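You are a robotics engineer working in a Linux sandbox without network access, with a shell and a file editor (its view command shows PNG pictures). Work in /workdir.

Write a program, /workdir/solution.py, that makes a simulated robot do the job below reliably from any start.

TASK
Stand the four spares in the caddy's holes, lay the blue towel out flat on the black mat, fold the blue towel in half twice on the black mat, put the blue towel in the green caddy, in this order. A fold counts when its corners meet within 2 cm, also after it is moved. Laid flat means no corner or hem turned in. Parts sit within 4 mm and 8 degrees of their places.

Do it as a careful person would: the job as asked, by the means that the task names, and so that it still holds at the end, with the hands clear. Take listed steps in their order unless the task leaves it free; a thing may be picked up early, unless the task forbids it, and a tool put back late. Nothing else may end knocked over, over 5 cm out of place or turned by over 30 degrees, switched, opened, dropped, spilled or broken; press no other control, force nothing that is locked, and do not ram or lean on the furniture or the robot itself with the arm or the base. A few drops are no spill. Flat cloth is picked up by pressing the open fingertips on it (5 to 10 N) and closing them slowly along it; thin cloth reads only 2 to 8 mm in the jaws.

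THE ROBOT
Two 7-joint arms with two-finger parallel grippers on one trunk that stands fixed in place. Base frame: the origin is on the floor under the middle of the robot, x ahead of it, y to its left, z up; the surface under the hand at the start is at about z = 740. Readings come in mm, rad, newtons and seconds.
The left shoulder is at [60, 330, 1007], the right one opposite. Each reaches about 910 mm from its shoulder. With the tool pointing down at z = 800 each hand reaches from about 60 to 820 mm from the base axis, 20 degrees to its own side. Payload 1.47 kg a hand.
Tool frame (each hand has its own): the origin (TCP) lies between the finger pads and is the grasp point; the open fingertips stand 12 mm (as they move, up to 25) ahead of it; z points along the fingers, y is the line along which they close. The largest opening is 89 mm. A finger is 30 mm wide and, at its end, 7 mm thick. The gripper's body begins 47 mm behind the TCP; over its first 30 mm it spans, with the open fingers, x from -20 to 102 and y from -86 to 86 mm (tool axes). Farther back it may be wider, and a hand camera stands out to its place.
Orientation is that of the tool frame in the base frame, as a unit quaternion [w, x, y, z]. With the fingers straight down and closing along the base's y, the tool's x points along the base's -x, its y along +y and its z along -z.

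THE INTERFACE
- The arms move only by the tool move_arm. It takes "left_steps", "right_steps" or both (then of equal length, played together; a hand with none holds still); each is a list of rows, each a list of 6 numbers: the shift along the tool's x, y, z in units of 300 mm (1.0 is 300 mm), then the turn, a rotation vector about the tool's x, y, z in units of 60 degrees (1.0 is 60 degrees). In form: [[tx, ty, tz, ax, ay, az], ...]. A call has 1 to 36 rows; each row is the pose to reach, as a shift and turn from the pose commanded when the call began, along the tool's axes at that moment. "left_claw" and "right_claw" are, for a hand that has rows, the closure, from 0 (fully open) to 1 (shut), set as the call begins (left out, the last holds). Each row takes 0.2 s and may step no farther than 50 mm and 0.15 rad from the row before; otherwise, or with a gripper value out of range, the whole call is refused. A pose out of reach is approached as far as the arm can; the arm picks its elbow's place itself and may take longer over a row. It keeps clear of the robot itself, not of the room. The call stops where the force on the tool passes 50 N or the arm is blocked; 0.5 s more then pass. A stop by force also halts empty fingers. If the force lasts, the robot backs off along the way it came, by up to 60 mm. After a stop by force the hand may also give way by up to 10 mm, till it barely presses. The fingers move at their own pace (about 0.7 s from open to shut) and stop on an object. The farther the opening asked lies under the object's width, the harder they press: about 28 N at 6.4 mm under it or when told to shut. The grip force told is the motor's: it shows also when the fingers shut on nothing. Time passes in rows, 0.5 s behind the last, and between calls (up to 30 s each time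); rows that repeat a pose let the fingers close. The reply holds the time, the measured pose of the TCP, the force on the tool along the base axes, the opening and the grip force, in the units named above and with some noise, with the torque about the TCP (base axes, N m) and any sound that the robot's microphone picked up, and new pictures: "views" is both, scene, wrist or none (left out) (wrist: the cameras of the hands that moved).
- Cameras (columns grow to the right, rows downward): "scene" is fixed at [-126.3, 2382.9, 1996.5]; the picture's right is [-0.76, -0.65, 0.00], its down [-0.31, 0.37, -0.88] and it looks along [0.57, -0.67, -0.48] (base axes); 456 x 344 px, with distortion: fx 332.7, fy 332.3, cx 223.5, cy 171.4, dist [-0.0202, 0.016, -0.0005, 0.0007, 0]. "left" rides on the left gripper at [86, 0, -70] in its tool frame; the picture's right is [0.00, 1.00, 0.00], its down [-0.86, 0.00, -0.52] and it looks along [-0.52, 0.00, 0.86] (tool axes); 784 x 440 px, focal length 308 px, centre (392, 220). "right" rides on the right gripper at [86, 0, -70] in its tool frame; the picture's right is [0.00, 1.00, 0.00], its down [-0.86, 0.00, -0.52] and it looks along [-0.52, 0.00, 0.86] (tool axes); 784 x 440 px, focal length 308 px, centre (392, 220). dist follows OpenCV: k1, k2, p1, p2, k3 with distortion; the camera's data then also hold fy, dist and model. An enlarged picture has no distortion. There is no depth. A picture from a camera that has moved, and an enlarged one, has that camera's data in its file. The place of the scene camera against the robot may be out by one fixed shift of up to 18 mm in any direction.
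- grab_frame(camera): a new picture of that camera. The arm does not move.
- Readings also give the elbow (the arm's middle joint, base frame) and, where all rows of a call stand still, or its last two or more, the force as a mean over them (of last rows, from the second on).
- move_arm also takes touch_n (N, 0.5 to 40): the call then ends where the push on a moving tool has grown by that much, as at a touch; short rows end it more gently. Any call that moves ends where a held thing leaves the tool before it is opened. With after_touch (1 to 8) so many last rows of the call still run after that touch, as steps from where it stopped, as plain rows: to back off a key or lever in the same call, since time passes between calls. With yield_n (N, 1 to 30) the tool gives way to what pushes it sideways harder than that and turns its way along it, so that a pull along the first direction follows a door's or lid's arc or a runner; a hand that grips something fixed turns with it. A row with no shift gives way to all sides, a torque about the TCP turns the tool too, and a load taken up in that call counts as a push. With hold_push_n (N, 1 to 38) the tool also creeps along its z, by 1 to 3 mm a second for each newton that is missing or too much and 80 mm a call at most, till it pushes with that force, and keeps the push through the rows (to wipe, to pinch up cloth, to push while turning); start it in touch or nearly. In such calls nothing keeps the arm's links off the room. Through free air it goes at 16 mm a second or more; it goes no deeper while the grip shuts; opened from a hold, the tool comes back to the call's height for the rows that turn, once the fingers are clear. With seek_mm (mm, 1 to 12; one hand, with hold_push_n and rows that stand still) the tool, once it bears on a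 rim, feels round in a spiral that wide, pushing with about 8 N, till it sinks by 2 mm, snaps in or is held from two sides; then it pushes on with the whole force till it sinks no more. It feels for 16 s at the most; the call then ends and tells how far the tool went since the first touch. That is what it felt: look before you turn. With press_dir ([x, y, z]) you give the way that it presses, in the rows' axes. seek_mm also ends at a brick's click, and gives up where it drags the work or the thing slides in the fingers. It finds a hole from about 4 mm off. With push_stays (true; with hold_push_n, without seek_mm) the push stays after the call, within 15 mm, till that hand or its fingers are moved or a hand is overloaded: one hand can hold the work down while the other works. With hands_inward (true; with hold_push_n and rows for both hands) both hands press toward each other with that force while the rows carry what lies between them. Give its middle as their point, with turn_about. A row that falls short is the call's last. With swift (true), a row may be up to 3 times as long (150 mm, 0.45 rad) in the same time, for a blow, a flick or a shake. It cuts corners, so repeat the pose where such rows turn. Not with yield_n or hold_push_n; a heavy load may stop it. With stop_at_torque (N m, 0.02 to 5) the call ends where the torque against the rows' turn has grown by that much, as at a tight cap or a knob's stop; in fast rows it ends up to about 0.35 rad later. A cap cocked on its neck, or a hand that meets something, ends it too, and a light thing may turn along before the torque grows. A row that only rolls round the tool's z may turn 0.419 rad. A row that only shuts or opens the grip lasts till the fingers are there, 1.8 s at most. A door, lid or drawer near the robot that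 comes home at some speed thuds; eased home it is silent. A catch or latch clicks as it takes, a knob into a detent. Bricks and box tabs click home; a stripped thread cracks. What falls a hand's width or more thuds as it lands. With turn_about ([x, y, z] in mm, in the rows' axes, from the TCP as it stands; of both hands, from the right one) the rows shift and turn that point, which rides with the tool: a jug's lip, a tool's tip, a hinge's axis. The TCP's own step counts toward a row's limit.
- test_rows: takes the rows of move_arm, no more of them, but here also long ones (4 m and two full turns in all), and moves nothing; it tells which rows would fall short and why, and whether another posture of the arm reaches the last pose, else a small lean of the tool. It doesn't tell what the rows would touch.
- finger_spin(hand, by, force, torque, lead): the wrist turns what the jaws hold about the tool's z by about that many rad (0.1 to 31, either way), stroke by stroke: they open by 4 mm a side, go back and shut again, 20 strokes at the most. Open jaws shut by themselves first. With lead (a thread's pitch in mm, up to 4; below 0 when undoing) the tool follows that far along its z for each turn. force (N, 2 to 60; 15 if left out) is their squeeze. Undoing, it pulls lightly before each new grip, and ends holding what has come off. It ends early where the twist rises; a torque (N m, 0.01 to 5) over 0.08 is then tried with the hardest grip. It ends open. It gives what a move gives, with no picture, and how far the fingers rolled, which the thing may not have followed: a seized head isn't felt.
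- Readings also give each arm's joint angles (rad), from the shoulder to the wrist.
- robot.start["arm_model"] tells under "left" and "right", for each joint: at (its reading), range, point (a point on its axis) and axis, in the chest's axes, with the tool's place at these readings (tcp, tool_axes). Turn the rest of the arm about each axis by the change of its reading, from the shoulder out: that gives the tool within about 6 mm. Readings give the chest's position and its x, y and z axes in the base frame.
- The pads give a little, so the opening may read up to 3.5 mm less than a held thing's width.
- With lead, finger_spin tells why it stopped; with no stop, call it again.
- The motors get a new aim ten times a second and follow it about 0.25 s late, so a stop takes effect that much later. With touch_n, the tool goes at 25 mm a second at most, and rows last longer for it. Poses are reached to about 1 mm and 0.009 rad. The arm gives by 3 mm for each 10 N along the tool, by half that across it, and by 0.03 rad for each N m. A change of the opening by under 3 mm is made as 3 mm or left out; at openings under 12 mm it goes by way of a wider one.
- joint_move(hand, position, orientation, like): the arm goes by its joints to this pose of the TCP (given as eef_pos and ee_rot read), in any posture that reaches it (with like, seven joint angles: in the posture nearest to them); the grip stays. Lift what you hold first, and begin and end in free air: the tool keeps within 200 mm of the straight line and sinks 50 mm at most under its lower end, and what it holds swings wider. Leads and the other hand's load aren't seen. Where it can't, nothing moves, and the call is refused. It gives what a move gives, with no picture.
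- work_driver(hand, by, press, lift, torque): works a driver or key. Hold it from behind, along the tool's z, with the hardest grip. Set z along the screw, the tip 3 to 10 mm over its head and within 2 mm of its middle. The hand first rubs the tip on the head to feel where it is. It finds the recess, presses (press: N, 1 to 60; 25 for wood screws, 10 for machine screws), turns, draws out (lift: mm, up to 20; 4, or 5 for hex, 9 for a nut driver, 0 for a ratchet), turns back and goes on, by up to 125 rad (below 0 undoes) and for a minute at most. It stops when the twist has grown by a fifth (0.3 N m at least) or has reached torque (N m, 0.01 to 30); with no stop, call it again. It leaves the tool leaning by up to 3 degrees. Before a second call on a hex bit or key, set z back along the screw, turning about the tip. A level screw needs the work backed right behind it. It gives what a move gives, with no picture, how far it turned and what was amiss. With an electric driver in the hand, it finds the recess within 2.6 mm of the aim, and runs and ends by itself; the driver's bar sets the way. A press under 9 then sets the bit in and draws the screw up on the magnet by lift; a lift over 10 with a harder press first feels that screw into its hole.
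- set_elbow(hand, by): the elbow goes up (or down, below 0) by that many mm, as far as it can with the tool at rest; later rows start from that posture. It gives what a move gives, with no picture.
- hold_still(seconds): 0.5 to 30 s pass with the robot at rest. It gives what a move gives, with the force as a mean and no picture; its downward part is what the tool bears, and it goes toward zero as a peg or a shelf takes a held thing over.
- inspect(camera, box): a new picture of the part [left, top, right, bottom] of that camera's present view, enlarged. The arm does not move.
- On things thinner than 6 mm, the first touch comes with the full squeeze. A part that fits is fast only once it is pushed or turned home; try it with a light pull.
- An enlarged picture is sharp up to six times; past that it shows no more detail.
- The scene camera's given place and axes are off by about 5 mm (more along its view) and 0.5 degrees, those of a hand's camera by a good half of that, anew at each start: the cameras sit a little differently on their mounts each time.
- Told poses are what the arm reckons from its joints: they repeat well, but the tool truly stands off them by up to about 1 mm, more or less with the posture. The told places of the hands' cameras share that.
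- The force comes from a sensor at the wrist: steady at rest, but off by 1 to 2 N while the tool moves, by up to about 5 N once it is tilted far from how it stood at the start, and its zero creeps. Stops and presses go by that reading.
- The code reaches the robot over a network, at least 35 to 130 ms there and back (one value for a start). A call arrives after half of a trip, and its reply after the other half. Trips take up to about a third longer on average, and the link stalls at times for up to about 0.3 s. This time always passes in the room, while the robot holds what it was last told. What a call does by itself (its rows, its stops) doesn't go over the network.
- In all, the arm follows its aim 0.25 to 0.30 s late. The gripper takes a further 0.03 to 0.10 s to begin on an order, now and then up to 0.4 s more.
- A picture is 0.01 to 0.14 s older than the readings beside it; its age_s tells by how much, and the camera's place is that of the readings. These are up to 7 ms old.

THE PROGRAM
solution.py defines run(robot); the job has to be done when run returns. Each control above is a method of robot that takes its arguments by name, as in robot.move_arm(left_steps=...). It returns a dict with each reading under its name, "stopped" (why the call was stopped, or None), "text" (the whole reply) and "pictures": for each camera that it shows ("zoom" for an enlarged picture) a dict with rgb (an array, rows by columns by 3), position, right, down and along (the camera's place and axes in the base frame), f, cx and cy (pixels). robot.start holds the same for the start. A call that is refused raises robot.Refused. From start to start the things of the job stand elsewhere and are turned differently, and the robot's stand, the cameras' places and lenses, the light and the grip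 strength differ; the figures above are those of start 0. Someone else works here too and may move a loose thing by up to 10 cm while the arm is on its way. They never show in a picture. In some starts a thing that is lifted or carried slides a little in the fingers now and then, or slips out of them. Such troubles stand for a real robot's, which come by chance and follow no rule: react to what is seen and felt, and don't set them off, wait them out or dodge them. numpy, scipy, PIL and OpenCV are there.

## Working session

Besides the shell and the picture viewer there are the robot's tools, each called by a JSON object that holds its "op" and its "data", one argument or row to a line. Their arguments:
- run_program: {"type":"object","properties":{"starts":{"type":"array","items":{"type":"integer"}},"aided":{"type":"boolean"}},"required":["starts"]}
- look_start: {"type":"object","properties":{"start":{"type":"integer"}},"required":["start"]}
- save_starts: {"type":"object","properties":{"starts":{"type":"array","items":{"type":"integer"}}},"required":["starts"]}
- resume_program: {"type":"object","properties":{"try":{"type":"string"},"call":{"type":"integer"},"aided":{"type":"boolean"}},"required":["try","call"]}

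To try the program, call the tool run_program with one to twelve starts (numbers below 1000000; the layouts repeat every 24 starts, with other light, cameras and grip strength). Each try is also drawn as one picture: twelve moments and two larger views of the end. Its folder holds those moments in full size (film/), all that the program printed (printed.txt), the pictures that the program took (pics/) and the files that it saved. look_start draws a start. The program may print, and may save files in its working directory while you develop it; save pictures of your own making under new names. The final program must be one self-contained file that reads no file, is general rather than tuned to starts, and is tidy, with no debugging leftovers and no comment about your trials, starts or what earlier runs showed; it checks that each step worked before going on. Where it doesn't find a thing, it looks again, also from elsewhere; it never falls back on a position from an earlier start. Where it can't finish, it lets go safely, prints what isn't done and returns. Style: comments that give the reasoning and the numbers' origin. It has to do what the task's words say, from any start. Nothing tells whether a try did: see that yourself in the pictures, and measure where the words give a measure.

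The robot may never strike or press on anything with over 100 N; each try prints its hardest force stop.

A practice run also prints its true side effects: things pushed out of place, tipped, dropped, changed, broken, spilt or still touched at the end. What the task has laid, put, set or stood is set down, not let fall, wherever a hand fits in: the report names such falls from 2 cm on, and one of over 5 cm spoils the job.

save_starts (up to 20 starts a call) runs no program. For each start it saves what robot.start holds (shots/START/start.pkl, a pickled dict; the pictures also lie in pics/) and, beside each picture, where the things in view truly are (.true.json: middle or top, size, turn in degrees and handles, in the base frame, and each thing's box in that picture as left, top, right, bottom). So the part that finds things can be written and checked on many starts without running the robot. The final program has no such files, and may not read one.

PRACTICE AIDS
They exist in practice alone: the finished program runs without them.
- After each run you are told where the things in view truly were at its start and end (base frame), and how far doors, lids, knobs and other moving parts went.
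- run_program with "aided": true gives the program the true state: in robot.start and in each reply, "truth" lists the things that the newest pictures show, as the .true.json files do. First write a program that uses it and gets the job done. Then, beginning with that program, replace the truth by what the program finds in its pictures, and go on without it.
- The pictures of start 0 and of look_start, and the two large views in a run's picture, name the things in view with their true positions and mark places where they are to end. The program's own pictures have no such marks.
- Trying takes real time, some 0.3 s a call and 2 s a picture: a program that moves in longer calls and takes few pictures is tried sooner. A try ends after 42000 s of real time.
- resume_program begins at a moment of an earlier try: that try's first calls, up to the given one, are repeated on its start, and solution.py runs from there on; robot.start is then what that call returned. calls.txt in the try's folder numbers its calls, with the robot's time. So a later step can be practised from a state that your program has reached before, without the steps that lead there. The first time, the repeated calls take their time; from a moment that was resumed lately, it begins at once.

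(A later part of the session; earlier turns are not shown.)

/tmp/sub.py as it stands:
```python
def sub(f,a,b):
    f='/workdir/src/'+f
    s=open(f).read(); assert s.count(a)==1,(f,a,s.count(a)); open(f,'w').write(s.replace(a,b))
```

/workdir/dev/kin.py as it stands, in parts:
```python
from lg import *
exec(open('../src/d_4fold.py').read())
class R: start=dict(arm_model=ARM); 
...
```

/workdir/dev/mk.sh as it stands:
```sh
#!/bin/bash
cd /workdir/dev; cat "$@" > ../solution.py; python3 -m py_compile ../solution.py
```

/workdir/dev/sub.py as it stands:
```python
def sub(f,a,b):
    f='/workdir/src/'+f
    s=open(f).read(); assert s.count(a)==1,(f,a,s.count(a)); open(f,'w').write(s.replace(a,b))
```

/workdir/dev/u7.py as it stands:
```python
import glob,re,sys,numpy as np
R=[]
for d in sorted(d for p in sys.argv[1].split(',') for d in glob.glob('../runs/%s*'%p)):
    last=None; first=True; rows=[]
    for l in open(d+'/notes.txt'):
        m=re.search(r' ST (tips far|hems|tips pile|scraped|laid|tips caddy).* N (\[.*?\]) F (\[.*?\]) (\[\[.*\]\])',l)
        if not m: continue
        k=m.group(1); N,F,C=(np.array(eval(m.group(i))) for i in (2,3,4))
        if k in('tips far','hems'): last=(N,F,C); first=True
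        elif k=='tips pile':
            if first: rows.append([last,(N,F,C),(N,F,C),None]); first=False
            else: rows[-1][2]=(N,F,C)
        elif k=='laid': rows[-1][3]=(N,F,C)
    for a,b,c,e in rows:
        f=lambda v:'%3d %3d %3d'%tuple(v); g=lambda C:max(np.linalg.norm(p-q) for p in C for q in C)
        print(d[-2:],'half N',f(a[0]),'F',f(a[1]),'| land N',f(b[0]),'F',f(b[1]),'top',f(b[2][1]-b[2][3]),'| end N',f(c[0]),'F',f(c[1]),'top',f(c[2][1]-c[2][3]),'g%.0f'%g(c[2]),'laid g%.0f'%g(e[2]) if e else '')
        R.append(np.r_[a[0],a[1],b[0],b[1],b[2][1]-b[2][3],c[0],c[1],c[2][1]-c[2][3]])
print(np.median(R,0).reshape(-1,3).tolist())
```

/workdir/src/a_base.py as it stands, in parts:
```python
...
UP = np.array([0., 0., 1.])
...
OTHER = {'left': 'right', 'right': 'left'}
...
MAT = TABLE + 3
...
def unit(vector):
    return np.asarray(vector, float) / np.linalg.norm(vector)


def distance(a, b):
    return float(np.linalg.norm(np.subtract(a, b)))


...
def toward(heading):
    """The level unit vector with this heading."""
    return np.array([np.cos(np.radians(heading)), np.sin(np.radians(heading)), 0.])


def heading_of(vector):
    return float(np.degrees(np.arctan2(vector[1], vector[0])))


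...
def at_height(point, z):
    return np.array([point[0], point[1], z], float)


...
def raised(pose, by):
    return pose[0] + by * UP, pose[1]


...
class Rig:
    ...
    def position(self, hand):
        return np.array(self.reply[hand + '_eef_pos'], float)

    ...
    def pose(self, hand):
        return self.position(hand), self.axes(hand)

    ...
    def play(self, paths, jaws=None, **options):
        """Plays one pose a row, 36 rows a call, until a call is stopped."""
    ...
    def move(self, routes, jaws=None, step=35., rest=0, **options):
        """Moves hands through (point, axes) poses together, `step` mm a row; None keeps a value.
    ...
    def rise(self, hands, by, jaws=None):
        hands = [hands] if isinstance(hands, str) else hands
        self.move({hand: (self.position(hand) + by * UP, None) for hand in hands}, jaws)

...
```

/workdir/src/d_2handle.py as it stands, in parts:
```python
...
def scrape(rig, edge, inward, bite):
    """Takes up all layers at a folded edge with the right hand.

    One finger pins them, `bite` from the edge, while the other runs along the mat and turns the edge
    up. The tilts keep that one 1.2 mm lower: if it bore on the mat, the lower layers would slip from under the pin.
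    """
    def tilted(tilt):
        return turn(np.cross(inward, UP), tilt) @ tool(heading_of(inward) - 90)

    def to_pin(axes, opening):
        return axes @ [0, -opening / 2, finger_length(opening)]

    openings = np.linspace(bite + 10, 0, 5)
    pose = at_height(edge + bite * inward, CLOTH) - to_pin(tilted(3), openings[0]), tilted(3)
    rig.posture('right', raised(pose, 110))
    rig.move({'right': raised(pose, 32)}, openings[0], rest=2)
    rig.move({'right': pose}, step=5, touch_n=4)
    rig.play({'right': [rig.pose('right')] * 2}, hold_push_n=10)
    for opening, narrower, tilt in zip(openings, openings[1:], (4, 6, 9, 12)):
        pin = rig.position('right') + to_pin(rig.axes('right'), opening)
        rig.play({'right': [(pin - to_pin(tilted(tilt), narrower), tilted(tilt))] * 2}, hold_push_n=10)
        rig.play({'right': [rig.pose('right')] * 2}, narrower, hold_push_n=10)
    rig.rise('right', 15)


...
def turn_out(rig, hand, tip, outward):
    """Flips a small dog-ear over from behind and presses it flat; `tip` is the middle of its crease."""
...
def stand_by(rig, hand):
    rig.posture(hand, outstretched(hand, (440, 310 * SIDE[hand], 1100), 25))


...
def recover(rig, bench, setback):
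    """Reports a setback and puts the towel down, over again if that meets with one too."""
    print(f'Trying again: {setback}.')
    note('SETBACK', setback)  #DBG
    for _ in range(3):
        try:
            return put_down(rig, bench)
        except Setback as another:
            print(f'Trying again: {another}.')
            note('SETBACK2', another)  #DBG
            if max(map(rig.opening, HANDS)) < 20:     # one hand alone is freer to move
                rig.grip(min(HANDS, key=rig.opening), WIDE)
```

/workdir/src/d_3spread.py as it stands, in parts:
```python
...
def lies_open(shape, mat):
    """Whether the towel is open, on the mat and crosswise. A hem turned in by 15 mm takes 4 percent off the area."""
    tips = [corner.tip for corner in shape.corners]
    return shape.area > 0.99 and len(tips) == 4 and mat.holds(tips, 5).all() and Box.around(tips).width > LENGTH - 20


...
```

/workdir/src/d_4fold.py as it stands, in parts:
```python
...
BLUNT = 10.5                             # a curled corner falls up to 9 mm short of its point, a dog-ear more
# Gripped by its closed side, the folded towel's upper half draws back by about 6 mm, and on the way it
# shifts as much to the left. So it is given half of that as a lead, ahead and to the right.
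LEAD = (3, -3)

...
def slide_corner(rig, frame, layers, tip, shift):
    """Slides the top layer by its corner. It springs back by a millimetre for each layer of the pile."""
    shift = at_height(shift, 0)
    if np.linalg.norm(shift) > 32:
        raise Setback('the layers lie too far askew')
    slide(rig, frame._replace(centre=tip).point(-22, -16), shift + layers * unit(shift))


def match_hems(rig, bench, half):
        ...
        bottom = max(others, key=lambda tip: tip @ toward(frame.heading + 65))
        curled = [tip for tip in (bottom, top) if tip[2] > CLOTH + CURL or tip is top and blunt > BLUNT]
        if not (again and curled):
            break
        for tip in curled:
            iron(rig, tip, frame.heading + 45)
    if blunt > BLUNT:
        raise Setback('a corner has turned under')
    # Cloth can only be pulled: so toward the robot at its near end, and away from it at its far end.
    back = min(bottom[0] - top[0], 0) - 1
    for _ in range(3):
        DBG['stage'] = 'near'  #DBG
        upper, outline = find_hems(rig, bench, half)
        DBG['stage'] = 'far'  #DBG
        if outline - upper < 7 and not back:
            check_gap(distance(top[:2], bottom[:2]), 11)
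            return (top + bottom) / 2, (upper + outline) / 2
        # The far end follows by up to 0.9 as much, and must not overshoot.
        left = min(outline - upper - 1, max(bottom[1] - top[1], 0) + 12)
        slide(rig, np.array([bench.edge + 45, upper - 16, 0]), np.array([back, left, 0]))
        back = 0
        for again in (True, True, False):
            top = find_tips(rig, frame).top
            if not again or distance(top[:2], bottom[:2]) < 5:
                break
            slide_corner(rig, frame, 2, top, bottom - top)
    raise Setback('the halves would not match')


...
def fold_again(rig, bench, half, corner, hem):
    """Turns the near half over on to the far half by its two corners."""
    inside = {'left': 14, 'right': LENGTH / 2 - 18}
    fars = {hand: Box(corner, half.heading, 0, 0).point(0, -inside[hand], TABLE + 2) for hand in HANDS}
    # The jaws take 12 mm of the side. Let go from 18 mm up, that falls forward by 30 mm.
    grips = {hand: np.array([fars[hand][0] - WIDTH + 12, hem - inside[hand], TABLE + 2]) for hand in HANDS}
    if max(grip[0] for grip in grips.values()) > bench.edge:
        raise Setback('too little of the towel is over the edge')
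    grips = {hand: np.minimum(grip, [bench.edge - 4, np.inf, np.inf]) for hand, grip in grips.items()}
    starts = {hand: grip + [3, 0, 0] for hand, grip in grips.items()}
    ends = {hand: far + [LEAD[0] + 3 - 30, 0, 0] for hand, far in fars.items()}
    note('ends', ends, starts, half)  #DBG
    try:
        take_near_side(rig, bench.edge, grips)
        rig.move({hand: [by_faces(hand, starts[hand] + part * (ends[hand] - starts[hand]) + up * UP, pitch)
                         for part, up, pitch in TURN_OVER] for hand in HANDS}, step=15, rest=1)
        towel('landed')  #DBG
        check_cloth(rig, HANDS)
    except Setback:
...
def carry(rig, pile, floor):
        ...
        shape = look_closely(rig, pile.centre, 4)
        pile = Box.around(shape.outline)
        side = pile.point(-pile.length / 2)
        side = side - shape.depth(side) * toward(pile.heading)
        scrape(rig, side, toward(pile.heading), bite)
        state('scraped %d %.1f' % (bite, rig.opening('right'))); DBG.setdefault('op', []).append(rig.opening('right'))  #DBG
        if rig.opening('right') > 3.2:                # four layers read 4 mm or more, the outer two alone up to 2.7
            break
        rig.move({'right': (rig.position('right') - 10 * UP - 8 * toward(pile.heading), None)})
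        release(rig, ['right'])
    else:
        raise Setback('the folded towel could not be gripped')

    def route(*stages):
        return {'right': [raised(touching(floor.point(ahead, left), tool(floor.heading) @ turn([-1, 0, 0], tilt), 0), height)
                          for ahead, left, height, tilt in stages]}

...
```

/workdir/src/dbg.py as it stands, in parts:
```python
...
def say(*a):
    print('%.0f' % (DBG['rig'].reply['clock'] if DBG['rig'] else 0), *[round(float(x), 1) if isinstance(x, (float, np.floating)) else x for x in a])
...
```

```bash
cd /workdir/src && cat > /tmp/e.py <<'E'
exec(open('/workdir/dev/sub.py').read())
sub('d_4fold.py', '''# Gripped by its closed side, the folded towel's upper half draws back by about 6 mm, and on the way it
# shifts as much to the left. So it is given half of that as a lead, ahead and to the right.
LEAD = (3, -3)''', '''# On the way to the caddy the folded towel's upper half shifts by a few millimetres, to the left and
# rather back than ahead. So it is given half of that as a lead, ahead and to the right.
LEAD = (1, -2)''')
sub('d_4fold.py', '''    ends = {hand: far + [LEAD[0] + 3 - 30, 0, 0] for hand, far in fars.items()}''',
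 '''    ends = {hand: far - [24, 0, 0] for hand, far in fars.items()}''')
sub('d_4fold.py', '''Let go from 18 mm up, that falls forward by 30 mm.''', '''Let go from 18 mm up, that falls forward by about 24 mm.''')
sub('d_4fold.py', '''    # Cloth can only be pulled: so toward the robot at its near end, and away from it at its far end.
    back = min(bottom[0] - top[0], 0) - 1''', '''    # In the second fold the upper half is on the inside, where the way is 6 mm shorter; its two ends share that.
    goal = bottom + 3 * toward(frame.heading)
    # Cloth can only be pulled: so toward the robot at its near end, and away from it at its far end.
    back = min(goal[0] - top[0], -1)''')
sub('d_4fold.py', '''            check_gap(distance(top[:2], bottom[:2]), 11)''', '''            check_gap(distance(top[:2], goal[:2]), 11)''')
sub('d_4fold.py', '''            if not again or distance(top[:2], bottom[:2]) < 5:
                break
            slide_corner(rig, frame, 2, top, bottom - top)''', '''            if not again or distance(top[:2], goal[:2]) < 5:
                break
            slide_corner(rig, frame, 2, top, goal - top)''')
sub('d_4fold.py', '''        rig.move({'right': (rig.position('right') - 10 * UP - 8 * toward(pile.heading), None)})''',
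'''        rig.move({'right': (at_height(rig.position('right'), MAT + 32) - 8 * toward(pile.heading), None)})''')
sub('d_2handle.py', '''narrower, hold_push_n=10)
    rig.rise('right', 15)''', '''narrower, hold_push_n=10)
    rig.play({'right': [raised(rig.pose('right'), 15)]})''')
sub('d_3spread.py', '''    for _ in range(3):
        ears = [corner for corner in shape.corners if not corner.sharp and corner.gap < 20]
        if not ears or not lies_open(shape, mat):
            break
        outward = unit(np.sign(ears[0].tip - shape.middle) * [1, 1, 0])
        hand = 'left' if outward[1] > 0 else 'right'
        stand_by(rig, OTHER[hand])
        turn_out(rig, hand, ears[0].point - ears[0].gap * outward, outward)
''', '''    tries = Counter()
    while lies_open(shape, mat):
        ears = {heading_of(np.sign(corner.tip - shape.middle)): corner
                for corner in shape.corners if not corner.sharp and corner.gap < 20}
        heading = next((heading for heading in ears if tries[heading] < 2), None)
        if heading is None:
            break
        tries[heading] += 1
        hand, outward = 'left' if heading > 0 else 'right', toward(heading)
        stand_by(rig, OTHER[hand])
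        turn_out(rig, hand, ears[heading].point - ears[heading].gap * outward, outward)
''')
E
python3 /tmp/e.py && cat > one.py <<'E'
PATIENCE = 1000
_cg = check_gap
def check_gap(gap, limit):
    if limit < 12: return _cg(gap, limit)
    say('GAP', DBG.get('stage'), gap)
    if gap > 26: _cg(gap, limit)
E
./mk.sh one.py
```

```text
(no output)
```

{"op": "run_program", "data": {
  "starts": [96,97,98,99,100,101,102,103,104,105,106,107],
  "aided": true
}}

```text
start 96: the program ran to its end; ended at 766 s after 448 calls; force stops 0; side effects: none; picture: runs/132_start96/film.png
truly, at the start (base frame, mm): grease pot middle [671.0, -43.0, 770.0], turned -97.0 degrees; oil phial middle [623.0, -106.0, 785.0], turned -69.0 degrees; plug carton middle [727.0, -104.0, 780.0], turned -80.0 degrees; tube spanner middle [583.0, -192.0, 778.0], turned -89.0 degrees; blue towel middle [727.0, 218.0, 759.0], its own corners [[699.0, 221.0, 741.0], [672.0, 152.0, 765.0], [665.0, 182.0, 772.0], [830.0, 277.0, 741.0]], 23% lying open; black mat top [690.0, -85.0, 743.0], turned -90.0 degrees; green caddy top [648.0, -405.0, 744.0], turned -90.0 degrees; green caddy middle [675.0, -405.0, 757.0], turned -90.0 degrees
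truly, at the end (base frame, mm): grease pot middle [795.0, -341.0, 771.0], turned -126.0 degrees; oil phial middle [795.0, -391.0, 786.0], turned -78.0 degrees; plug carton middle [794.0, -433.0, 781.0], turned -90.0 degrees; tube spanner middle [795.0, -474.0, 779.0], turned -120.0 degrees; blue towel middle [648.0, -407.0, 749.0], its own corners [[562.0, -357.0, 745.0], [570.0, -361.0, 761.0], [563.0, -341.0, 746.0], [565.0, -350.0, 745.0]], 26% lying open; black mat top [690.0, -85.0, 743.0], turned -90.0 degrees; green caddy top [648.0, -405.0, 744.0], turned -90.0 degrees; green caddy middle [675.0, -405.0, 757.0], turned -90.0 degrees
Trying again: a move was stopped (stopped in row 3 (right hand): the held thing left the tool; the commanded pose is now the measured one).
667 GAP pile 22.2
766 GAP caddy 23.9
The job is done.
766 [24, 29, 24, 54, 82, 102, 87, 106] ['fold1 31/31', 'fold1 17/11', 'fold2 24/19', 'pile(22) 24/23', 'fold2 24/23', 'fold2 24/21', 'in 30/27', 'caddy(30) 30/27', 'end(23) 25/21']
766 real 2023.1

start 97: the program ran to its end; ended at 892 s after 502 calls; force stops 0; side effects: none; picture: runs/132_start97/film.png
truly, at the start (base frame, mm): grease pot middle [620.0, -47.0, 770.0], turned -89.0 degrees; oil phial middle [707.0, -102.0, 785.0], turned -69.0 degrees; plug carton middle [709.0, -173.0, 780.0], turned -66.0 degrees; tube spanner middle [586.0, -175.0, 778.0], turned -71.0 degrees; blue towel middle [727.0, 218.0, 759.0], its own corners [[699.0, 221.0, 741.0], [672.0, 152.0, 765.0], [665.0, 182.0, 772.0], [830.0, 277.0, 741.0]], 23% lying open; black mat top [690.0, -85.0, 743.0], turned -90.0 degrees; green caddy top [648.0, -405.0, 744.0], turned -90.0 degrees; green caddy middle [675.0, -405.0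, 757.0], turned -90.0 degrees
truly, at the end (base frame, mm): grease pot middle [795.0, -340.0, 771.0], turned -100.0 degrees; oil phial middle [795.0, -390.0, 786.0], turned -79.0 degrees; plug carton middle [795.0, -434.0, 781.0], turned -90.0 degrees; tube spanner middle [794.0, -474.0, 779.0], turned -174.0 degrees; blue towel middle [654.0, -413.0, 749.0], its own corners [[572.0, -352.0, 748.0], [575.0, -351.0, 747.0], [574.0, -350.0, 745.0], [572.0, -352.0, 752.0]], 25% lying open; black mat top [690.0, -85.0, 743.0], turned -90.0 degrees; green caddy top [648.0, -405.0, 744.0], turned -90.0 degrees; green caddy middle [675.0, -405.0, 757.0], turned -90.0 degrees
Trying again: a move was stopped (stopped in row 3 (right hand): the held thing left the tool; the commanded pose is now the measured one).
Trying again: a move was stopped (stopped in row 3 (right hand): the held thing left the tool; the commanded pose is now the measured one).
842 GAP pile 10.4
892 GAP caddy 11.6
The job is done.
892 [24, 33, 59, 51, 48, 53, 64, 51, 57, 87, 106] ['fold1 29/29', 'fold1 6/3', 'fold2 9/5', 'pile(10) 9/5', 'fold2 9/5', 'in 7/3', 'caddy(11) 7/3', 'end(11) 7/3']
892 real 2311.5

start 98: the program ran to its end; ended at 1041 s after 559 calls; force stops 0; side effects: none; picture: runs/132_start98/film.png
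truly, at the start (base frame, mm): grease pot middle [667.0, 8.0, 770.0], turned -114.0 degrees; oil phial middle [695.0, -90.0, 785.0], turned -99.0 degrees; plug carton middle [683.0, -198.0, 780.0], turned -113.0 degrees; tube spanner middle [627.0, -121.0, 778.0], turned -95.0 degrees; blue towel middle [727.0, 218.0, 759.0], its own corners [[699.0, 221.0, 741.0], [672.0, 152.0, 765.0], [665.0, 182.0, 772.0], [830.0, 277.0, 741.0]], 23% lying open; black mat top [690.0, -85.0, 743.0], turned -90.0 degrees; green caddy top [648.0, -405.0, 744.0], turned -90.0 degrees; green caddy middle [675.0, -405.0, 757.0], turned -90.0 degrees
truly, at the end (base frame, mm): grease pot middle [796.0, -341.0, 771.0], turned -123.0 degrees; oil phial middle [795.0, -390.0, 786.0], turned -22.0 degrees; plug carton middle [795.0, -435.0, 781.0], turned -90.0 degrees; tube spanner middle [796.0, -474.0, 779.0], turned -56.0 degrees; blue towel middle [664.0, -90.0, 745.0], its own corners [[741.0, 89.0, 752.0], [540.0, 85.0, 746.0], [550.0, -272.0, 744.0], [757.0, -243.0, 768.0]], 88% lying open; black mat top [690.0, -85.0, 743.0], turned -90.0 degrees; green caddy middle [675.0, -405.0, 757.0], turned -90.0 degrees
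Trying again: a move was stopped (stopped in row 8 (right hand): the held thing left the tool; the commanded pose is now the measured one).
Trying again: a move was stopped (stopped in row 3 (right hand): the held thing left the tool; the commanded pose is now the measured one).
Trying again: a move was stopped (stopped in row 6 (right hand): the held thing left the tool; the commanded pose is now the measured one).
Trying again: a move was stopped (stopped in row 1 (left hand): the held thing left the tool; the commanded pose is now the measured one).
Trying again: the towel would not lie flat.
Giving up: the time is up. Not done: laying the towel flat, folding the towel twice, putting the towel in the caddy.
1041 [23, 30, 29, 55, 45, 39, 92, 83, 103, 88, 104, 90, 104] None
1041 real 2327.7

start 99: the program ran to its end; ended at 525 s after 313 calls; force stops 0; side effects: none; picture: runs/132_start99/film.png
truly, at the start (base frame, mm): grease pot middle [676.0, -16.0, 770.0], turned -111.0 degrees; oil phial middle [718.0, -226.0, 785.0], turned -101.0 degrees; plug carton middle [743.0, -152.0, 780.0], turned -83.0 degrees; tube spanner middle [608.0, -121.0, 778.0], turned -63.0 degrees; blue towel middle [727.0, 218.0, 759.0], its own corners [[699.0, 221.0, 741.0], [672.0, 152.0, 765.0], [665.0, 182.0, 772.0], [830.0, 277.0, 741.0]], 23% lying open; black mat top [690.0, -85.0, 743.0], turned -90.0 degrees; green caddy top [648.0, -405.0, 744.0], turned -90.0 degrees
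truly, at the end (base frame, mm): grease pot middle [795.0, -340.0, 771.0], turned -121.0 degrees; oil phial middle [796.0, -391.0, 786.0], turned -102.0 degrees; plug carton middle [795.0, -434.0, 781.0], turned -90.0 degrees; tube spanner middle [796.0, -474.0, 779.0], turned -95.0 degrees; blue towel middle [652.0, -411.0, 749.0], its own corners [[570.0, -349.0, 749.0], [571.0, -348.0, 747.0], [571.0, -348.0, 745.0], [570.0, -348.0, 755.0]], 25% lying open; black mat top [690.0, -85.0, 743.0], turned -90.0 degrees; green caddy top [648.0, -405.0, 744.0], turned -90.0 degrees; green caddy middle [675.0, -405.0, 757.0], turned -90.0 degrees
Trying again: the left hand has no cloth in it.
473 GAP pile 11.7
525 GAP caddy 15.6
The job is done.
525 [24, 24, 53, 71, 71, 105] ['fold1 62/61', 'fold1 11/5', 'fold2 11/5', 'pile(11) 11/5', 'fold2 11/5', 'in 10/1', 'caddy(15) 10/1', 'end(15) 10/1']
525 real 1370.6

start 100: the program ran to its end; ended at 766 s after 422 calls; force stops 0; side effects: none; picture: runs/132_start100/film.png
truly, at the start (base frame, mm): grease pot middle [662.0, -25.0, 770.0], turned -92.0 degrees; oil phial middle [657.0, -200.0, 785.0], turned -98.0 degrees; plug carton middle [725.0, -171.0, 780.0], turned -102.0 degrees; tube spanner middle [599.0, -175.0, 778.0], turned -108.0 degrees; blue towel middle [727.0, 218.0, 759.0], its own corners [[699.0, 221.0, 741.0], [672.0, 152.0, 765.0], [665.0, 182.0, 772.0], [830.0, 277.0, 741.0]], 23% lying open; black mat top [690.0, -85.0, 743.0], turned -90.0 degrees; green caddy top [648.0, -405.0, 744.0], turned -90.0 degrees
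truly, at the end (base frame, mm): grease pot middle [795.0, -340.0, 771.0], turned -102.0 degrees; oil phial middle [795.0, -390.0, 786.0], turned -108.0 degrees; plug carton middle [796.0, -434.0, 781.0], turned -90.0 degrees; tube spanner middle [796.0, -475.0, 779.0], turned -135.0 degrees; blue towel middle [656.0, -410.0, 750.0], its own corners [[586.0, -342.0, 749.0], [584.0, -339.0, 750.0], [575.0, -342.0, 753.0], [584.0, -342.0, 747.0]], 26% lying open; black mat top [690.0, -85.0, 743.0], turned -90.0 degrees; green caddy top [648.0, -405.0, 744.0], turned -90.0 degrees; green caddy middle [675.0, -405.0, 757.0], turned -90.0 degrees
Trying again: a move was stopped (stopped in row 3 (right hand): the held thing left the tool; the commanded pose is now the measured one).
688 GAP pile 9.6
766 GAP caddy 11.2
The job is done.
766 [24, 34, 44, 71, 83, 84, 84, 59, 87, 105] ['fold1 28/27', 'fold1 6/6', 'fold2 9/9', 'pile(9) 9/9', 'fold2 9/9', 'in 17/17', 'caddy(18) 17/17', 'end(11) 11/11']
766 real 2050.6

start 101: the program ran to its end; ended at 1105 s after 625 calls; force stops 0; side effects: none; picture: runs/132_start101/film.png
truly, at the start (base frame, mm): grease pot middle [641.0, -32.0, 770.0], turned -106.0 degrees; oil phial middle [735.0, -223.0, 785.0], turned -78.0 degrees; plug carton middle [659.0, -211.0, 780.0], turned -124.0 degrees; tube spanner middle [610.0, -180.0, 778.0], turned -96.0 degrees; blue towel middle [727.0, 218.0, 759.0], its own corners [[699.0, 221.0, 741.0], [672.0, 152.0, 765.0], [665.0, 182.0, 772.0], [830.0, 277.0, 741.0]], 23% lying open; black mat top [690.0, -85.0, 743.0], turned -90.0 degrees; green caddy top [648.0, -405.0, 744.0], turned -90.0 degrees
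truly, at the end (base frame, mm): grease pot middle [794.0, -341.0, 771.0], turned -122.0 degrees; oil phial middle [795.0, -391.0, 786.0], turned -78.0 degrees; plug carton middle [795.0, -434.0, 781.0], turned -90.0 degrees; tube spanner middle [795.0, -474.0, 779.0], turned -124.0 degrees; blue towel middle [653.0, -412.0, 749.0], its own corners [[578.0, -345.0, 750.0], [577.0, -344.0, 752.0], [571.0, -348.0, 754.0], [578.0, -346.0, 745.0]], 26% lying open; black mat top [690.0, -85.0, 743.0], turned -90.0 degrees; green caddy top [648.0, -405.0, 744.0], turned -90.0 degrees; green caddy middle [675.0, -405.0, 757.0], turned -90.0 degrees
Trying again: a layer was left behind.
Trying again: the far hem is not spread out.
1034 GAP pile 9.7
1105 GAP caddy 12.0
The job is done.
1105 [23, 26, 54, 50, 43, 89, 103, 27, 31, 47, 27, 56, 78, 104] ['fold1 29/27', 'fold1 14/5', 'fold2 165/165', 'fold1 25/24', 'fold1 9/3', 'fold2 19/9', 'pile(9) 10/8', 'fold2 10/8', 'in 16/13', 'caddy(16) 16/13', 'end(12) 11/7']
1105 real 2897.5

start 102: the program ran to its end; ended at 1090 s after 607 calls; force stops 0; side effects: none; picture: runs/132_start102/film.png
truly, at the start (base frame, mm): grease pot middle [555.0, -72.0, 770.0], turned -118.0 degrees; oil phial middle [700.0, -113.0, 785.0], turned -92.0 degrees; plug carton middle [671.0, -229.0, 780.0], turned -71.0 degrees; tube spanner middle [614.0, -135.0, 778.0], turned -111.0 degrees; blue towel middle [727.0, 218.0, 759.0], its own corners [[699.0, 221.0, 741.0], [672.0, 152.0, 765.0], [665.0, 182.0, 772.0], [830.0, 277.0, 741.0]], 23% lying open; black mat top [690.0, -85.0, 743.0], turned -90.0 degrees; green caddy top [648.0, -405.0, 744.0], turned -90.0 degrees; green caddy middle [675.0, -405.0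, 757.0], turned -90.0 degrees
truly, at the end (base frame, mm): grease pot middle [795.0, -340.0, 771.0], turned -128.0 degrees; oil phial middle [795.0, -390.0, 786.0], turned -101.0 degrees; plug carton middle [795.0, -434.0, 781.0], turned -89.0 degrees; tube spanner middle [795.0, -474.0, 779.0], turned -141.0 degrees; blue towel middle [573.0, -89.0, 742.0], its own corners [[697.0, 8.0, 744.0], [465.0, 7.0, 715.0], [454.0, -19.0, 723.0], [689.0, -27.0, 767.0]], 51% lying open; black mat top [690.0, -85.0, 743.0], turned -90.0 degrees; green caddy top [648.0, -405.0, 744.0], turned -90.0 degrees; green caddy middle [675.0, -405.0, 757.0], turned -90.0 degrees
745 GAP pile 13.6
Trying again: the folded towel could not be gripped.
Trying again: a corner has turned under.
Giving up: the time is up. Not done: folding the towel twice, putting the towel in the caddy.
1090 [24, 30, 60, 45, 41, 41, 41, 56, 50, 92, 105, 27, 39, 53, 99] ['fold1 41/37', 'fold1 19/6', 'fold2 16/15', 'pile(13) 13/12', 'fold2 13/12', 'fold2 13/12', 'fold2 14/13', 'fold1 53/44']
1090 real 3194.2

start 103: the program ran to its end; ended at 668 s after 396 calls; force stops 0; side effects: none; picture: runs/132_start103/film.png
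truly, at the start (base frame, mm): grease pot middle [581.0, -98.0, 770.0], turned -98.0 degrees; oil phial middle [753.0, -174.0, 785.0], turned -130.0 degrees; plug carton middle [671.0, -171.0, 780.0], turned -115.0 degrees; tube spanner middle [697.0, -227.0, 778.0], turned -89.0 degrees; blue towel middle [727.0, 218.0, 759.0], its own corners [[699.0, 221.0, 741.0], [672.0, 152.0, 765.0], [665.0, 182.0, 772.0], [830.0, 277.0, 741.0]], 23% lying open; black mat top [690.0, -85.0, 743.0], turned -90.0 degrees; green caddy top [648.0, -405.0, 744.0], turned -90.0 degrees; green caddy middle [675.0, -405.0, 757.0], turned -90.0 degrees
truly, at the end (base frame, mm): grease pot middle [796.0, -342.0, 771.0], turned -108.0 degrees; oil phial middle [795.0, -391.0, 786.0], turned -140.0 degrees; plug carton middle [795.0, -434.0, 781.0], turned -90.0 degrees; tube spanner middle [795.0, -474.0, 779.0], turned -129.0 degrees; blue towel middle [650.0, -409.0, 748.0], its own corners [[568.0, -347.0, 751.0], [571.0, -343.0, 745.0], [572.0, -348.0, 745.0], [569.0, -346.0, 756.0]], 25% lying open; black mat top [690.0, -85.0, 743.0], turned -90.0 degrees; green caddy top [648.0, -405.0, 744.0], turned -90.0 degrees; green caddy middle [675.0, -405.0, 757.0], turned -90.0 degrees
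613 GAP pile 16.0
668 GAP caddy 13.6
The job is done.
668 [24, 29, 51, 47, 36, 81, 81, 103] ['fold1 28/28', 'fold1 14/6', 'fold2 16/9', 'pile(15) 13/10', 'fold2 13/10', 'in 11/5', 'caddy(13) 11/5', 'end(13) 11/5']
668 real 1856.1

start 104: the program ran to its end; ended at 1066 s after 582 calls; force stops 0; side effects: none; picture: runs/132_start104/film.png
truly, at the start (base frame, mm): grease pot middle [600.0, -59.0, 770.0], turned -120.0 degrees; oil phial middle [727.0, -76.0, 785.0], turned -116.0 degrees; plug carton middle [649.0, -213.0, 780.0], turned -61.0 degrees; tube spanner middle [727.0, -166.0, 778.0], turned -106.0 degrees; blue towel middle [727.0, 218.0, 759.0], its own corners [[699.0, 221.0, 741.0], [672.0, 152.0, 765.0], [665.0, 182.0, 772.0], [830.0, 277.0, 741.0]], 23% lying open; black mat top [690.0, -85.0, 743.0], turned -90.0 degrees; green caddy top [648.0, -405.0, 744.0], turned -90.0 degrees
truly, at the end (base frame, mm): grease pot middle [795.0, -342.0, 771.0], turned -126.0 degrees; oil phial middle [795.0, -392.0, 786.0], turned -124.0 degrees; plug carton middle [794.0, -434.0, 781.0], turned -90.0 degrees; tube spanner middle [796.0, -474.0, 779.0], turned -123.0 degrees; blue towel middle [670.0, -85.0, 746.0], its own corners [[551.0, -261.0, 744.0], [751.0, -243.0, 756.0], [737.0, 87.0, 749.0], [562.0, 90.0, 748.0]], 84% lying open; black mat top [690.0, -85.0, 743.0], turned -90.0 degrees; green caddy top [648.0, -405.0, 744.0], turned -90.0 degrees; green caddy middle [675.0, -405.0, 757.0], turned -90.0 degrees
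Trying again: a move was stopped (stopped in row 3 (right hand): the held thing left the tool; the commanded pose is now the measured one).
Trying again: a move was stopped (stopped in row 3 (right hand): the held thing left the tool; the commanded pose is now the measured one).
Trying again: a move was stopped (stopped in row 3 (right hand): the held thing left the tool; the commanded pose is now the measured one).
Trying again: the towel would not lie flat.
Giving up: the time is up. Not done: laying the towel flat, folding the towel twice, putting the towel in the caddy.
1066 [24, 29, 27, 51, 60, 55, 62, 53, 58, 50, 58, 51, 43, 54, 85, 34, 65, 77, 103] None
1066 real 3148.6

start 105: the program ran to its end; ended at 939 s after 536 calls; force stops 0; side effects: none; picture: runs/132_start105/film.png
truly, at the start (base frame, mm): grease pot middle [625.0, -60.0, 770.0], turned -82.0 degrees; oil phial middle [658.0, -211.0, 785.0], turned -69.0 degrees; plug carton middle [749.0, -152.0, 780.0], turned -126.0 degrees; tube spanner middle [579.0, -140.0, 778.0], turned -103.0 degrees; blue towel middle [727.0, 218.0, 759.0], its own corners [[699.0, 221.0, 741.0], [672.0, 152.0, 765.0], [665.0, 182.0, 772.0], [830.0, 277.0, 741.0]], 23% lying open; black mat top [690.0, -85.0, 743.0], turned -90.0 degrees; green caddy top [648.0, -405.0, 744.0], turned -90.0 degrees
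truly, at the end (base frame, mm): grease pot middle [796.0, -342.0, 771.0], turned -97.0 degrees; oil phial middle [795.0, -391.0, 786.0], turned -79.0 degrees; plug carton middle [795.0, -434.0, 781.0], turned -180.0 degrees; tube spanner middle [795.0, -475.0, 779.0], turned -133.0 degrees; blue towel middle [650.0, -407.0, 749.0], its own corners [[569.0, -345.0, 747.0], [569.0, -342.0, 750.0], [566.0, -345.0, 758.0], [570.0, -345.0, 745.0]], 25% lying open; black mat top [690.0, -85.0, 743.0], turned -90.0 degrees; green caddy top [648.0, -405.0, 744.0], turned -90.0 degrees; green caddy middle [675.0, -405.0, 757.0], turned -90.0 degrees
Trying again: a move was stopped (stopped in row 1 (right hand): the held thing left the tool; the commanded pose is now the measured one).
Trying again: too little of the towel is over the edge.
Trying again: the right hand has no cloth in it.
885 GAP pile 10.7
939 GAP caddy 13.3
The job is done.
939 [24, 24, 56, 56, 78, 103, 50, 76, 73, 57, 73, 69, 86, 105] ['fold1 57/51', 'fold1 9/8', 'fold1 28/28', 'fold1 11/3', 'fold2 16/3', 'pile(10) 12/3', 'fold2 12/3', 'in 13/4', 'caddy(13) 13/4', 'end(13) 13/4']
939 real 2507.7

start 106: the program ran to its end; ended at 1032 s after 515 calls; force stops 0; side effects: none; picture: runs/132_start106/film.png
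truly, at the start (base frame, mm): grease pot middle [580.0, -43.0, 770.0], turned -114.0 degrees; oil phial middle [715.0, -149.0, 785.0], turned -63.0 degrees; plug carton middle [651.0, -173.0, 780.0], turned -59.0 degrees; tube spanner middle [736.0, -233.0, 778.0], turned -70.0 degrees; blue towel middle [727.0, 218.0, 759.0], its own corners [[699.0, 221.0, 741.0], [672.0, 152.0, 765.0], [665.0, 182.0, 772.0], [830.0, 277.0, 741.0]], 23% lying open; black mat top [690.0, -85.0, 743.0], turned -90.0 degrees; green caddy top [648.0, -405.0, 744.0], turned -90.0 degrees; green caddy middle [675.0, -405.0, 757.0], turned -90.0 degrees
truly, at the end (base frame, mm): grease pot middle [796.0, -341.0, 771.0], turned -124.0 degrees; oil phial middle [795.0, -391.0, 786.0], turned -73.0 degrees; plug carton middle [794.0, -434.0, 781.0], turned -90.0 degrees; tube spanner middle [796.0, -474.0, 779.0], turned -90.0 degrees; blue towel middle [648.0, -34.0, 750.0], its own corners [[728.0, 88.0, 761.0], [514.0, 79.0, 744.0], [579.0, 19.0, 744.0], [705.0, -60.0, 791.0]], 48% lying open; black mat top [690.0, -85.0, 743.0], turned -90.0 degrees; green caddy top [648.0, -405.0, 744.0], turned -90.0 degrees; green caddy middle [675.0, -405.0, 757.0], turned -90.0 degrees
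Trying again: the towel would not lie flat.
Giving up: the time is up. Not done: laying the towel flat, folding the towel twice, putting the towel in the caddy.
1032 [24, 33, 35, 54, 42, 62, 59, 45, 45, 77, 80, 77, 81, 56, 34, 54, 71, 61, 49] None
1032 real 3169.7

start 107: the program ran to its end; ended at 665 s after 402 calls; force stops 0; side effects: none; picture: runs/132_start107/film.png
truly, at the start (base frame, mm): grease pot middle [678.0, -50.0, 770.0], turned -74.0 degrees; oil phial middle [619.0, -136.0, 785.0], turned -127.0 degrees; plug carton middle [670.0, -190.0, 780.0], turned -69.0 degrees; tube spanner middle [716.0, -227.0, 778.0], turned -114.0 degrees; blue towel middle [727.0, 218.0, 759.0], its own corners [[699.0, 221.0, 741.0], [672.0, 152.0, 765.0], [665.0, 182.0, 772.0], [830.0, 277.0, 741.0]], 23% lying open; black mat top [690.0, -85.0, 743.0], turned -90.0 degrees; green caddy top [648.0, -405.0, 744.0], turned -90.0 degrees
truly, at the end (base frame, mm): grease pot middle [796.0, -340.0, 771.0], turned -85.0 degrees; oil phial middle [795.0, -392.0, 786.0], turned -143.0 degrees; plug carton middle [795.0, -435.0, 781.0], turned -90.0 degrees; tube spanner middle [796.0, -474.0, 779.0], turned -114.0 degrees; blue towel middle [650.0, -412.0, 749.0], its own corners [[572.0, -350.0, 748.0], [566.0, -350.0, 749.0], [568.0, -348.0, 753.0], [570.0, -350.0, 746.0]], 25% lying open; black mat top [690.0, -85.0, 743.0], turned -90.0 degrees; green caddy top [648.0, -405.0, 744.0], turned -90.0 degrees; green caddy middle [675.0, -405.0, 757.0], turned -90.0 degrees
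Trying again: a move was stopped (stopped in row 3 (right hand): the held thing left the tool; the commanded pose is now the measured one).
Trying again: a move was stopped (stopped in row 5 (right hand): the held thing left the tool; the commanded pose is now the measured one).
615 GAP pile 13.3
665 GAP caddy 5.7
The job is done.
665 [24, 26, 56, 61, 52, 102, 104] ['fold1 29/29', 'fold1 18/8', 'fold2 9/6', 'pile(13) 9/6', 'fold2 9/6', 'in 7/6', 'caddy(5) 7/6', 'end(5) 7/6']
665 real 1662.6
```

```bash
cd /workdir/runs; grep -H "ST scraped" 132_*/notes.txt | cut -c1-220; cd ../dev; python3 u7.py 132; cat tt.py; cat u5.py
```

```text
132_start100/notes.txt:719 #399 ST scraped 12 7.1 N [0, -1, -1] F [2, -6, -1] [[707, 6, 750], [707, 7, 751], [703, 6, 746], [701, 12, 747]]
132_start101/notes.txt:1062 #602 ST scraped 12 5.2 N [4, -8, -2] F [3, -6, 5] [[696, 2, 751], [692, 10, 753], [697, 3, 749], [694, 9, 744]]
132_start102/notes.txt:772 #432 ST scraped 12 1.9 N [2, -6, -3] F [-5, 7, 6] [[700, 7, 754], [698, 13, 757], [694, 18, 750], [699, 11, 744]]
132_start102/notes.txt:796 #452 ST scraped 15 1.9 N [3, -6, -2] F [-6, 6, 6] [[698, 6, 755], [695, 12, 757], [692, 17, 750], [698, 11, 744]]
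132_start102/notes.txt:825 #472 ST scraped 18 1.9 N [4, -6, -2] F [-6, 7, 6] [[696, 6, 755], [692, 12, 757], [689, 17, 750], [695, 10, 744]]
132_start103/notes.txt:642 #383 ST scraped 12 5.6 N [0, 0, -3] F [3, -10, 0] [[714, 5, 750], [714, 5, 753], [710, 2, 744], [707, 12, 744]]
132_start105/notes.txt:913 #523 ST scraped 12 4.7 N [1, -2, -9] F [1, 0, 2] [[709, 5, 748], [708, 7, 757], [708, 8, 746], [707, 8, 744]]
132_start107/notes.txt:639 #389 ST scraped 12 4.0 N [-2, 6, -4] F [2, -3, 0] [[694, 12, 747], [696, 6, 751], [695, 8, 745], [693, 11, 745]]
132_start96/notes.txt:692 #405 ST scraped 12 3.1 N [22, 6, -14] F [8, -3, 0] [[723, 11, 745], [701, 5, 759], [714, 10, 744], [706, 13, 744]]
132_start96/notes.txt:722 #425 ST scraped 15 6.3 N [21, 6, -14] F [8, -4, 0] [[721, 11, 746], [700, 5, 760], [714, 10, 744], [706, 14, 744]]
132_start97/notes.txt:866 #489 ST scraped 12 4.8 N [0, 0, -6] F [-1, -4, 2] [[719, 4, 746], [719, 4, 752], [714, 3, 746], [715, 7, 744]]
132_start99/notes.txt:498 #300 ST scraped 12 4.0 N [2, -2, -7] F [2, -3, 0] [[717, 5, 748], [715, 7, 755], [717, 6, 744], [715, 9, 744]]
00 half N   2  -1   5 F   2  -6  -1 | land N   1  -1  -2 F   3  -6  -1 top   5  -6   4 | end N   1  -1  -2 F   3  -6  -1 top   5  -6   4 g9 laid g18
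01 half N   1   0   3 F   0  -3   9 | land N   4  -1  -1 F   1  -5   9 top  -7  -7  17 | end N   4  -7  -2 F   3  -6   6 top  -2  -1   9 g11 laid g17
02 half N   3  -1  11 F  -6   0  19 | land N   1  -2  -2 F  -5   6  11 top   0  -6  15 | end N   1  -5  -3 F  -5   7   6 top   0   1  13 g13 
03 half N   2   3  14 F   2  -6   0 | land N   1   6  -5 F   6  -7   0 top   2  -9  14 | end N  -1   1  -3 F   3 -10   0 top   6  -9   8 g13 laid g12
05 half N  -3   0  11 F   2   0   1 | land N   3   1  -9 F   1   0   2 top  -1  -3  16 | end N   2  -1  -8 F   1   0   2 top   1  -1  12 g12 laid g13
07 half N   0   8  17 F   2   1   3 | land N  -1   6  -6 F   3  -2   0 top   3  -4   8 | end N  -1   6  -6 F   3  -2   0 top   3  -4   8 g9 laid g7
96 half N -11   4  13 F   1  -1   1 | land N  19   2 -16 F   3  -2   0 top  -6  -7  18 | end N  21   6 -12 F   9  -3   0 top   2 -11  14 g25 laid g31
97 half N   3   1   6 F   0  -3   2 | land N   1   0  -6 F  -1  -4   2 top   3  -3   8 | end N   1   0  -6 F  -1  -4   2 top   3  -3   8 g9 laid g8
99 half N  -2  -5  10 F   2  -2   0 | land N   2  -2  -7 F   2  -4   0 top   0  -3  11 | end N   2  -2  -7 F   2  -4   0 top   0  -3  11 g11 laid g10
[[1.0, 0.0, 11.0], [2.0, -2.0, 1.0], [1.0, 0.0, -6.0], [2.0, -4.0, 0.0], [0.0, -6.0, 14.0], [1.0, -1.0, -6.0], [3.0, -4.0, 0.0], [2.0, -3.0, 9.0]]
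import glob,cv2,numpy as np,sys
d=sorted(glob.glob('../runs/%s*'%(sys.argv[1] if len(sys.argv)>1 else '')))[-1]
L=[cv2.resize(cv2.imread(p),(300,300)) for p in sorted(glob.glob(d+'/top*.png'))]; cols=int(sys.argv[2]) if len(sys.argv)>2 else 4
L=[np.uint8(255*(l/255.)**0.7) for l in L]
L=L+[L[0]*0]*(-len(L)%cols); cv2.imwrite('/tmp/a.png',np.vstack([np.hstack(L[i:i+cols]) for i in range(0,len(L),cols)]))
from u0 import *
L=[]; mat=Box(np.array([690,-85,MAT]),0,370,390); AREA=mat._replace(centre=mat.point(0, 90), length=mat.length + 160, width=mat.width + 270)
for spec in sys.argv[1].split(','):
    r,k,lo,hi=spec.split(':'); d,a,s=list(folds(r))[int(k)]
    for i in range(int(lo),min(int(hi),s.count('T'))):
        v=load(a[i]); sh=find_towel(v,AREA); c=Crop(v,(660,-60),250,190,gain=1.6)
        for q in sh.corners: c.mark(q.tip,(0,255,0) if q.sharp else (0,255,255) if q.square else (0,0,255),2)
        L.append(c.label('%s.%d %d%% +%dc%s'%(d[-2:],i,sh.area*100,a[i][0]-a[i-1][0] if i else 0,' O' if lies_open(sh,mat) else '')))
tiles(L,10)
```

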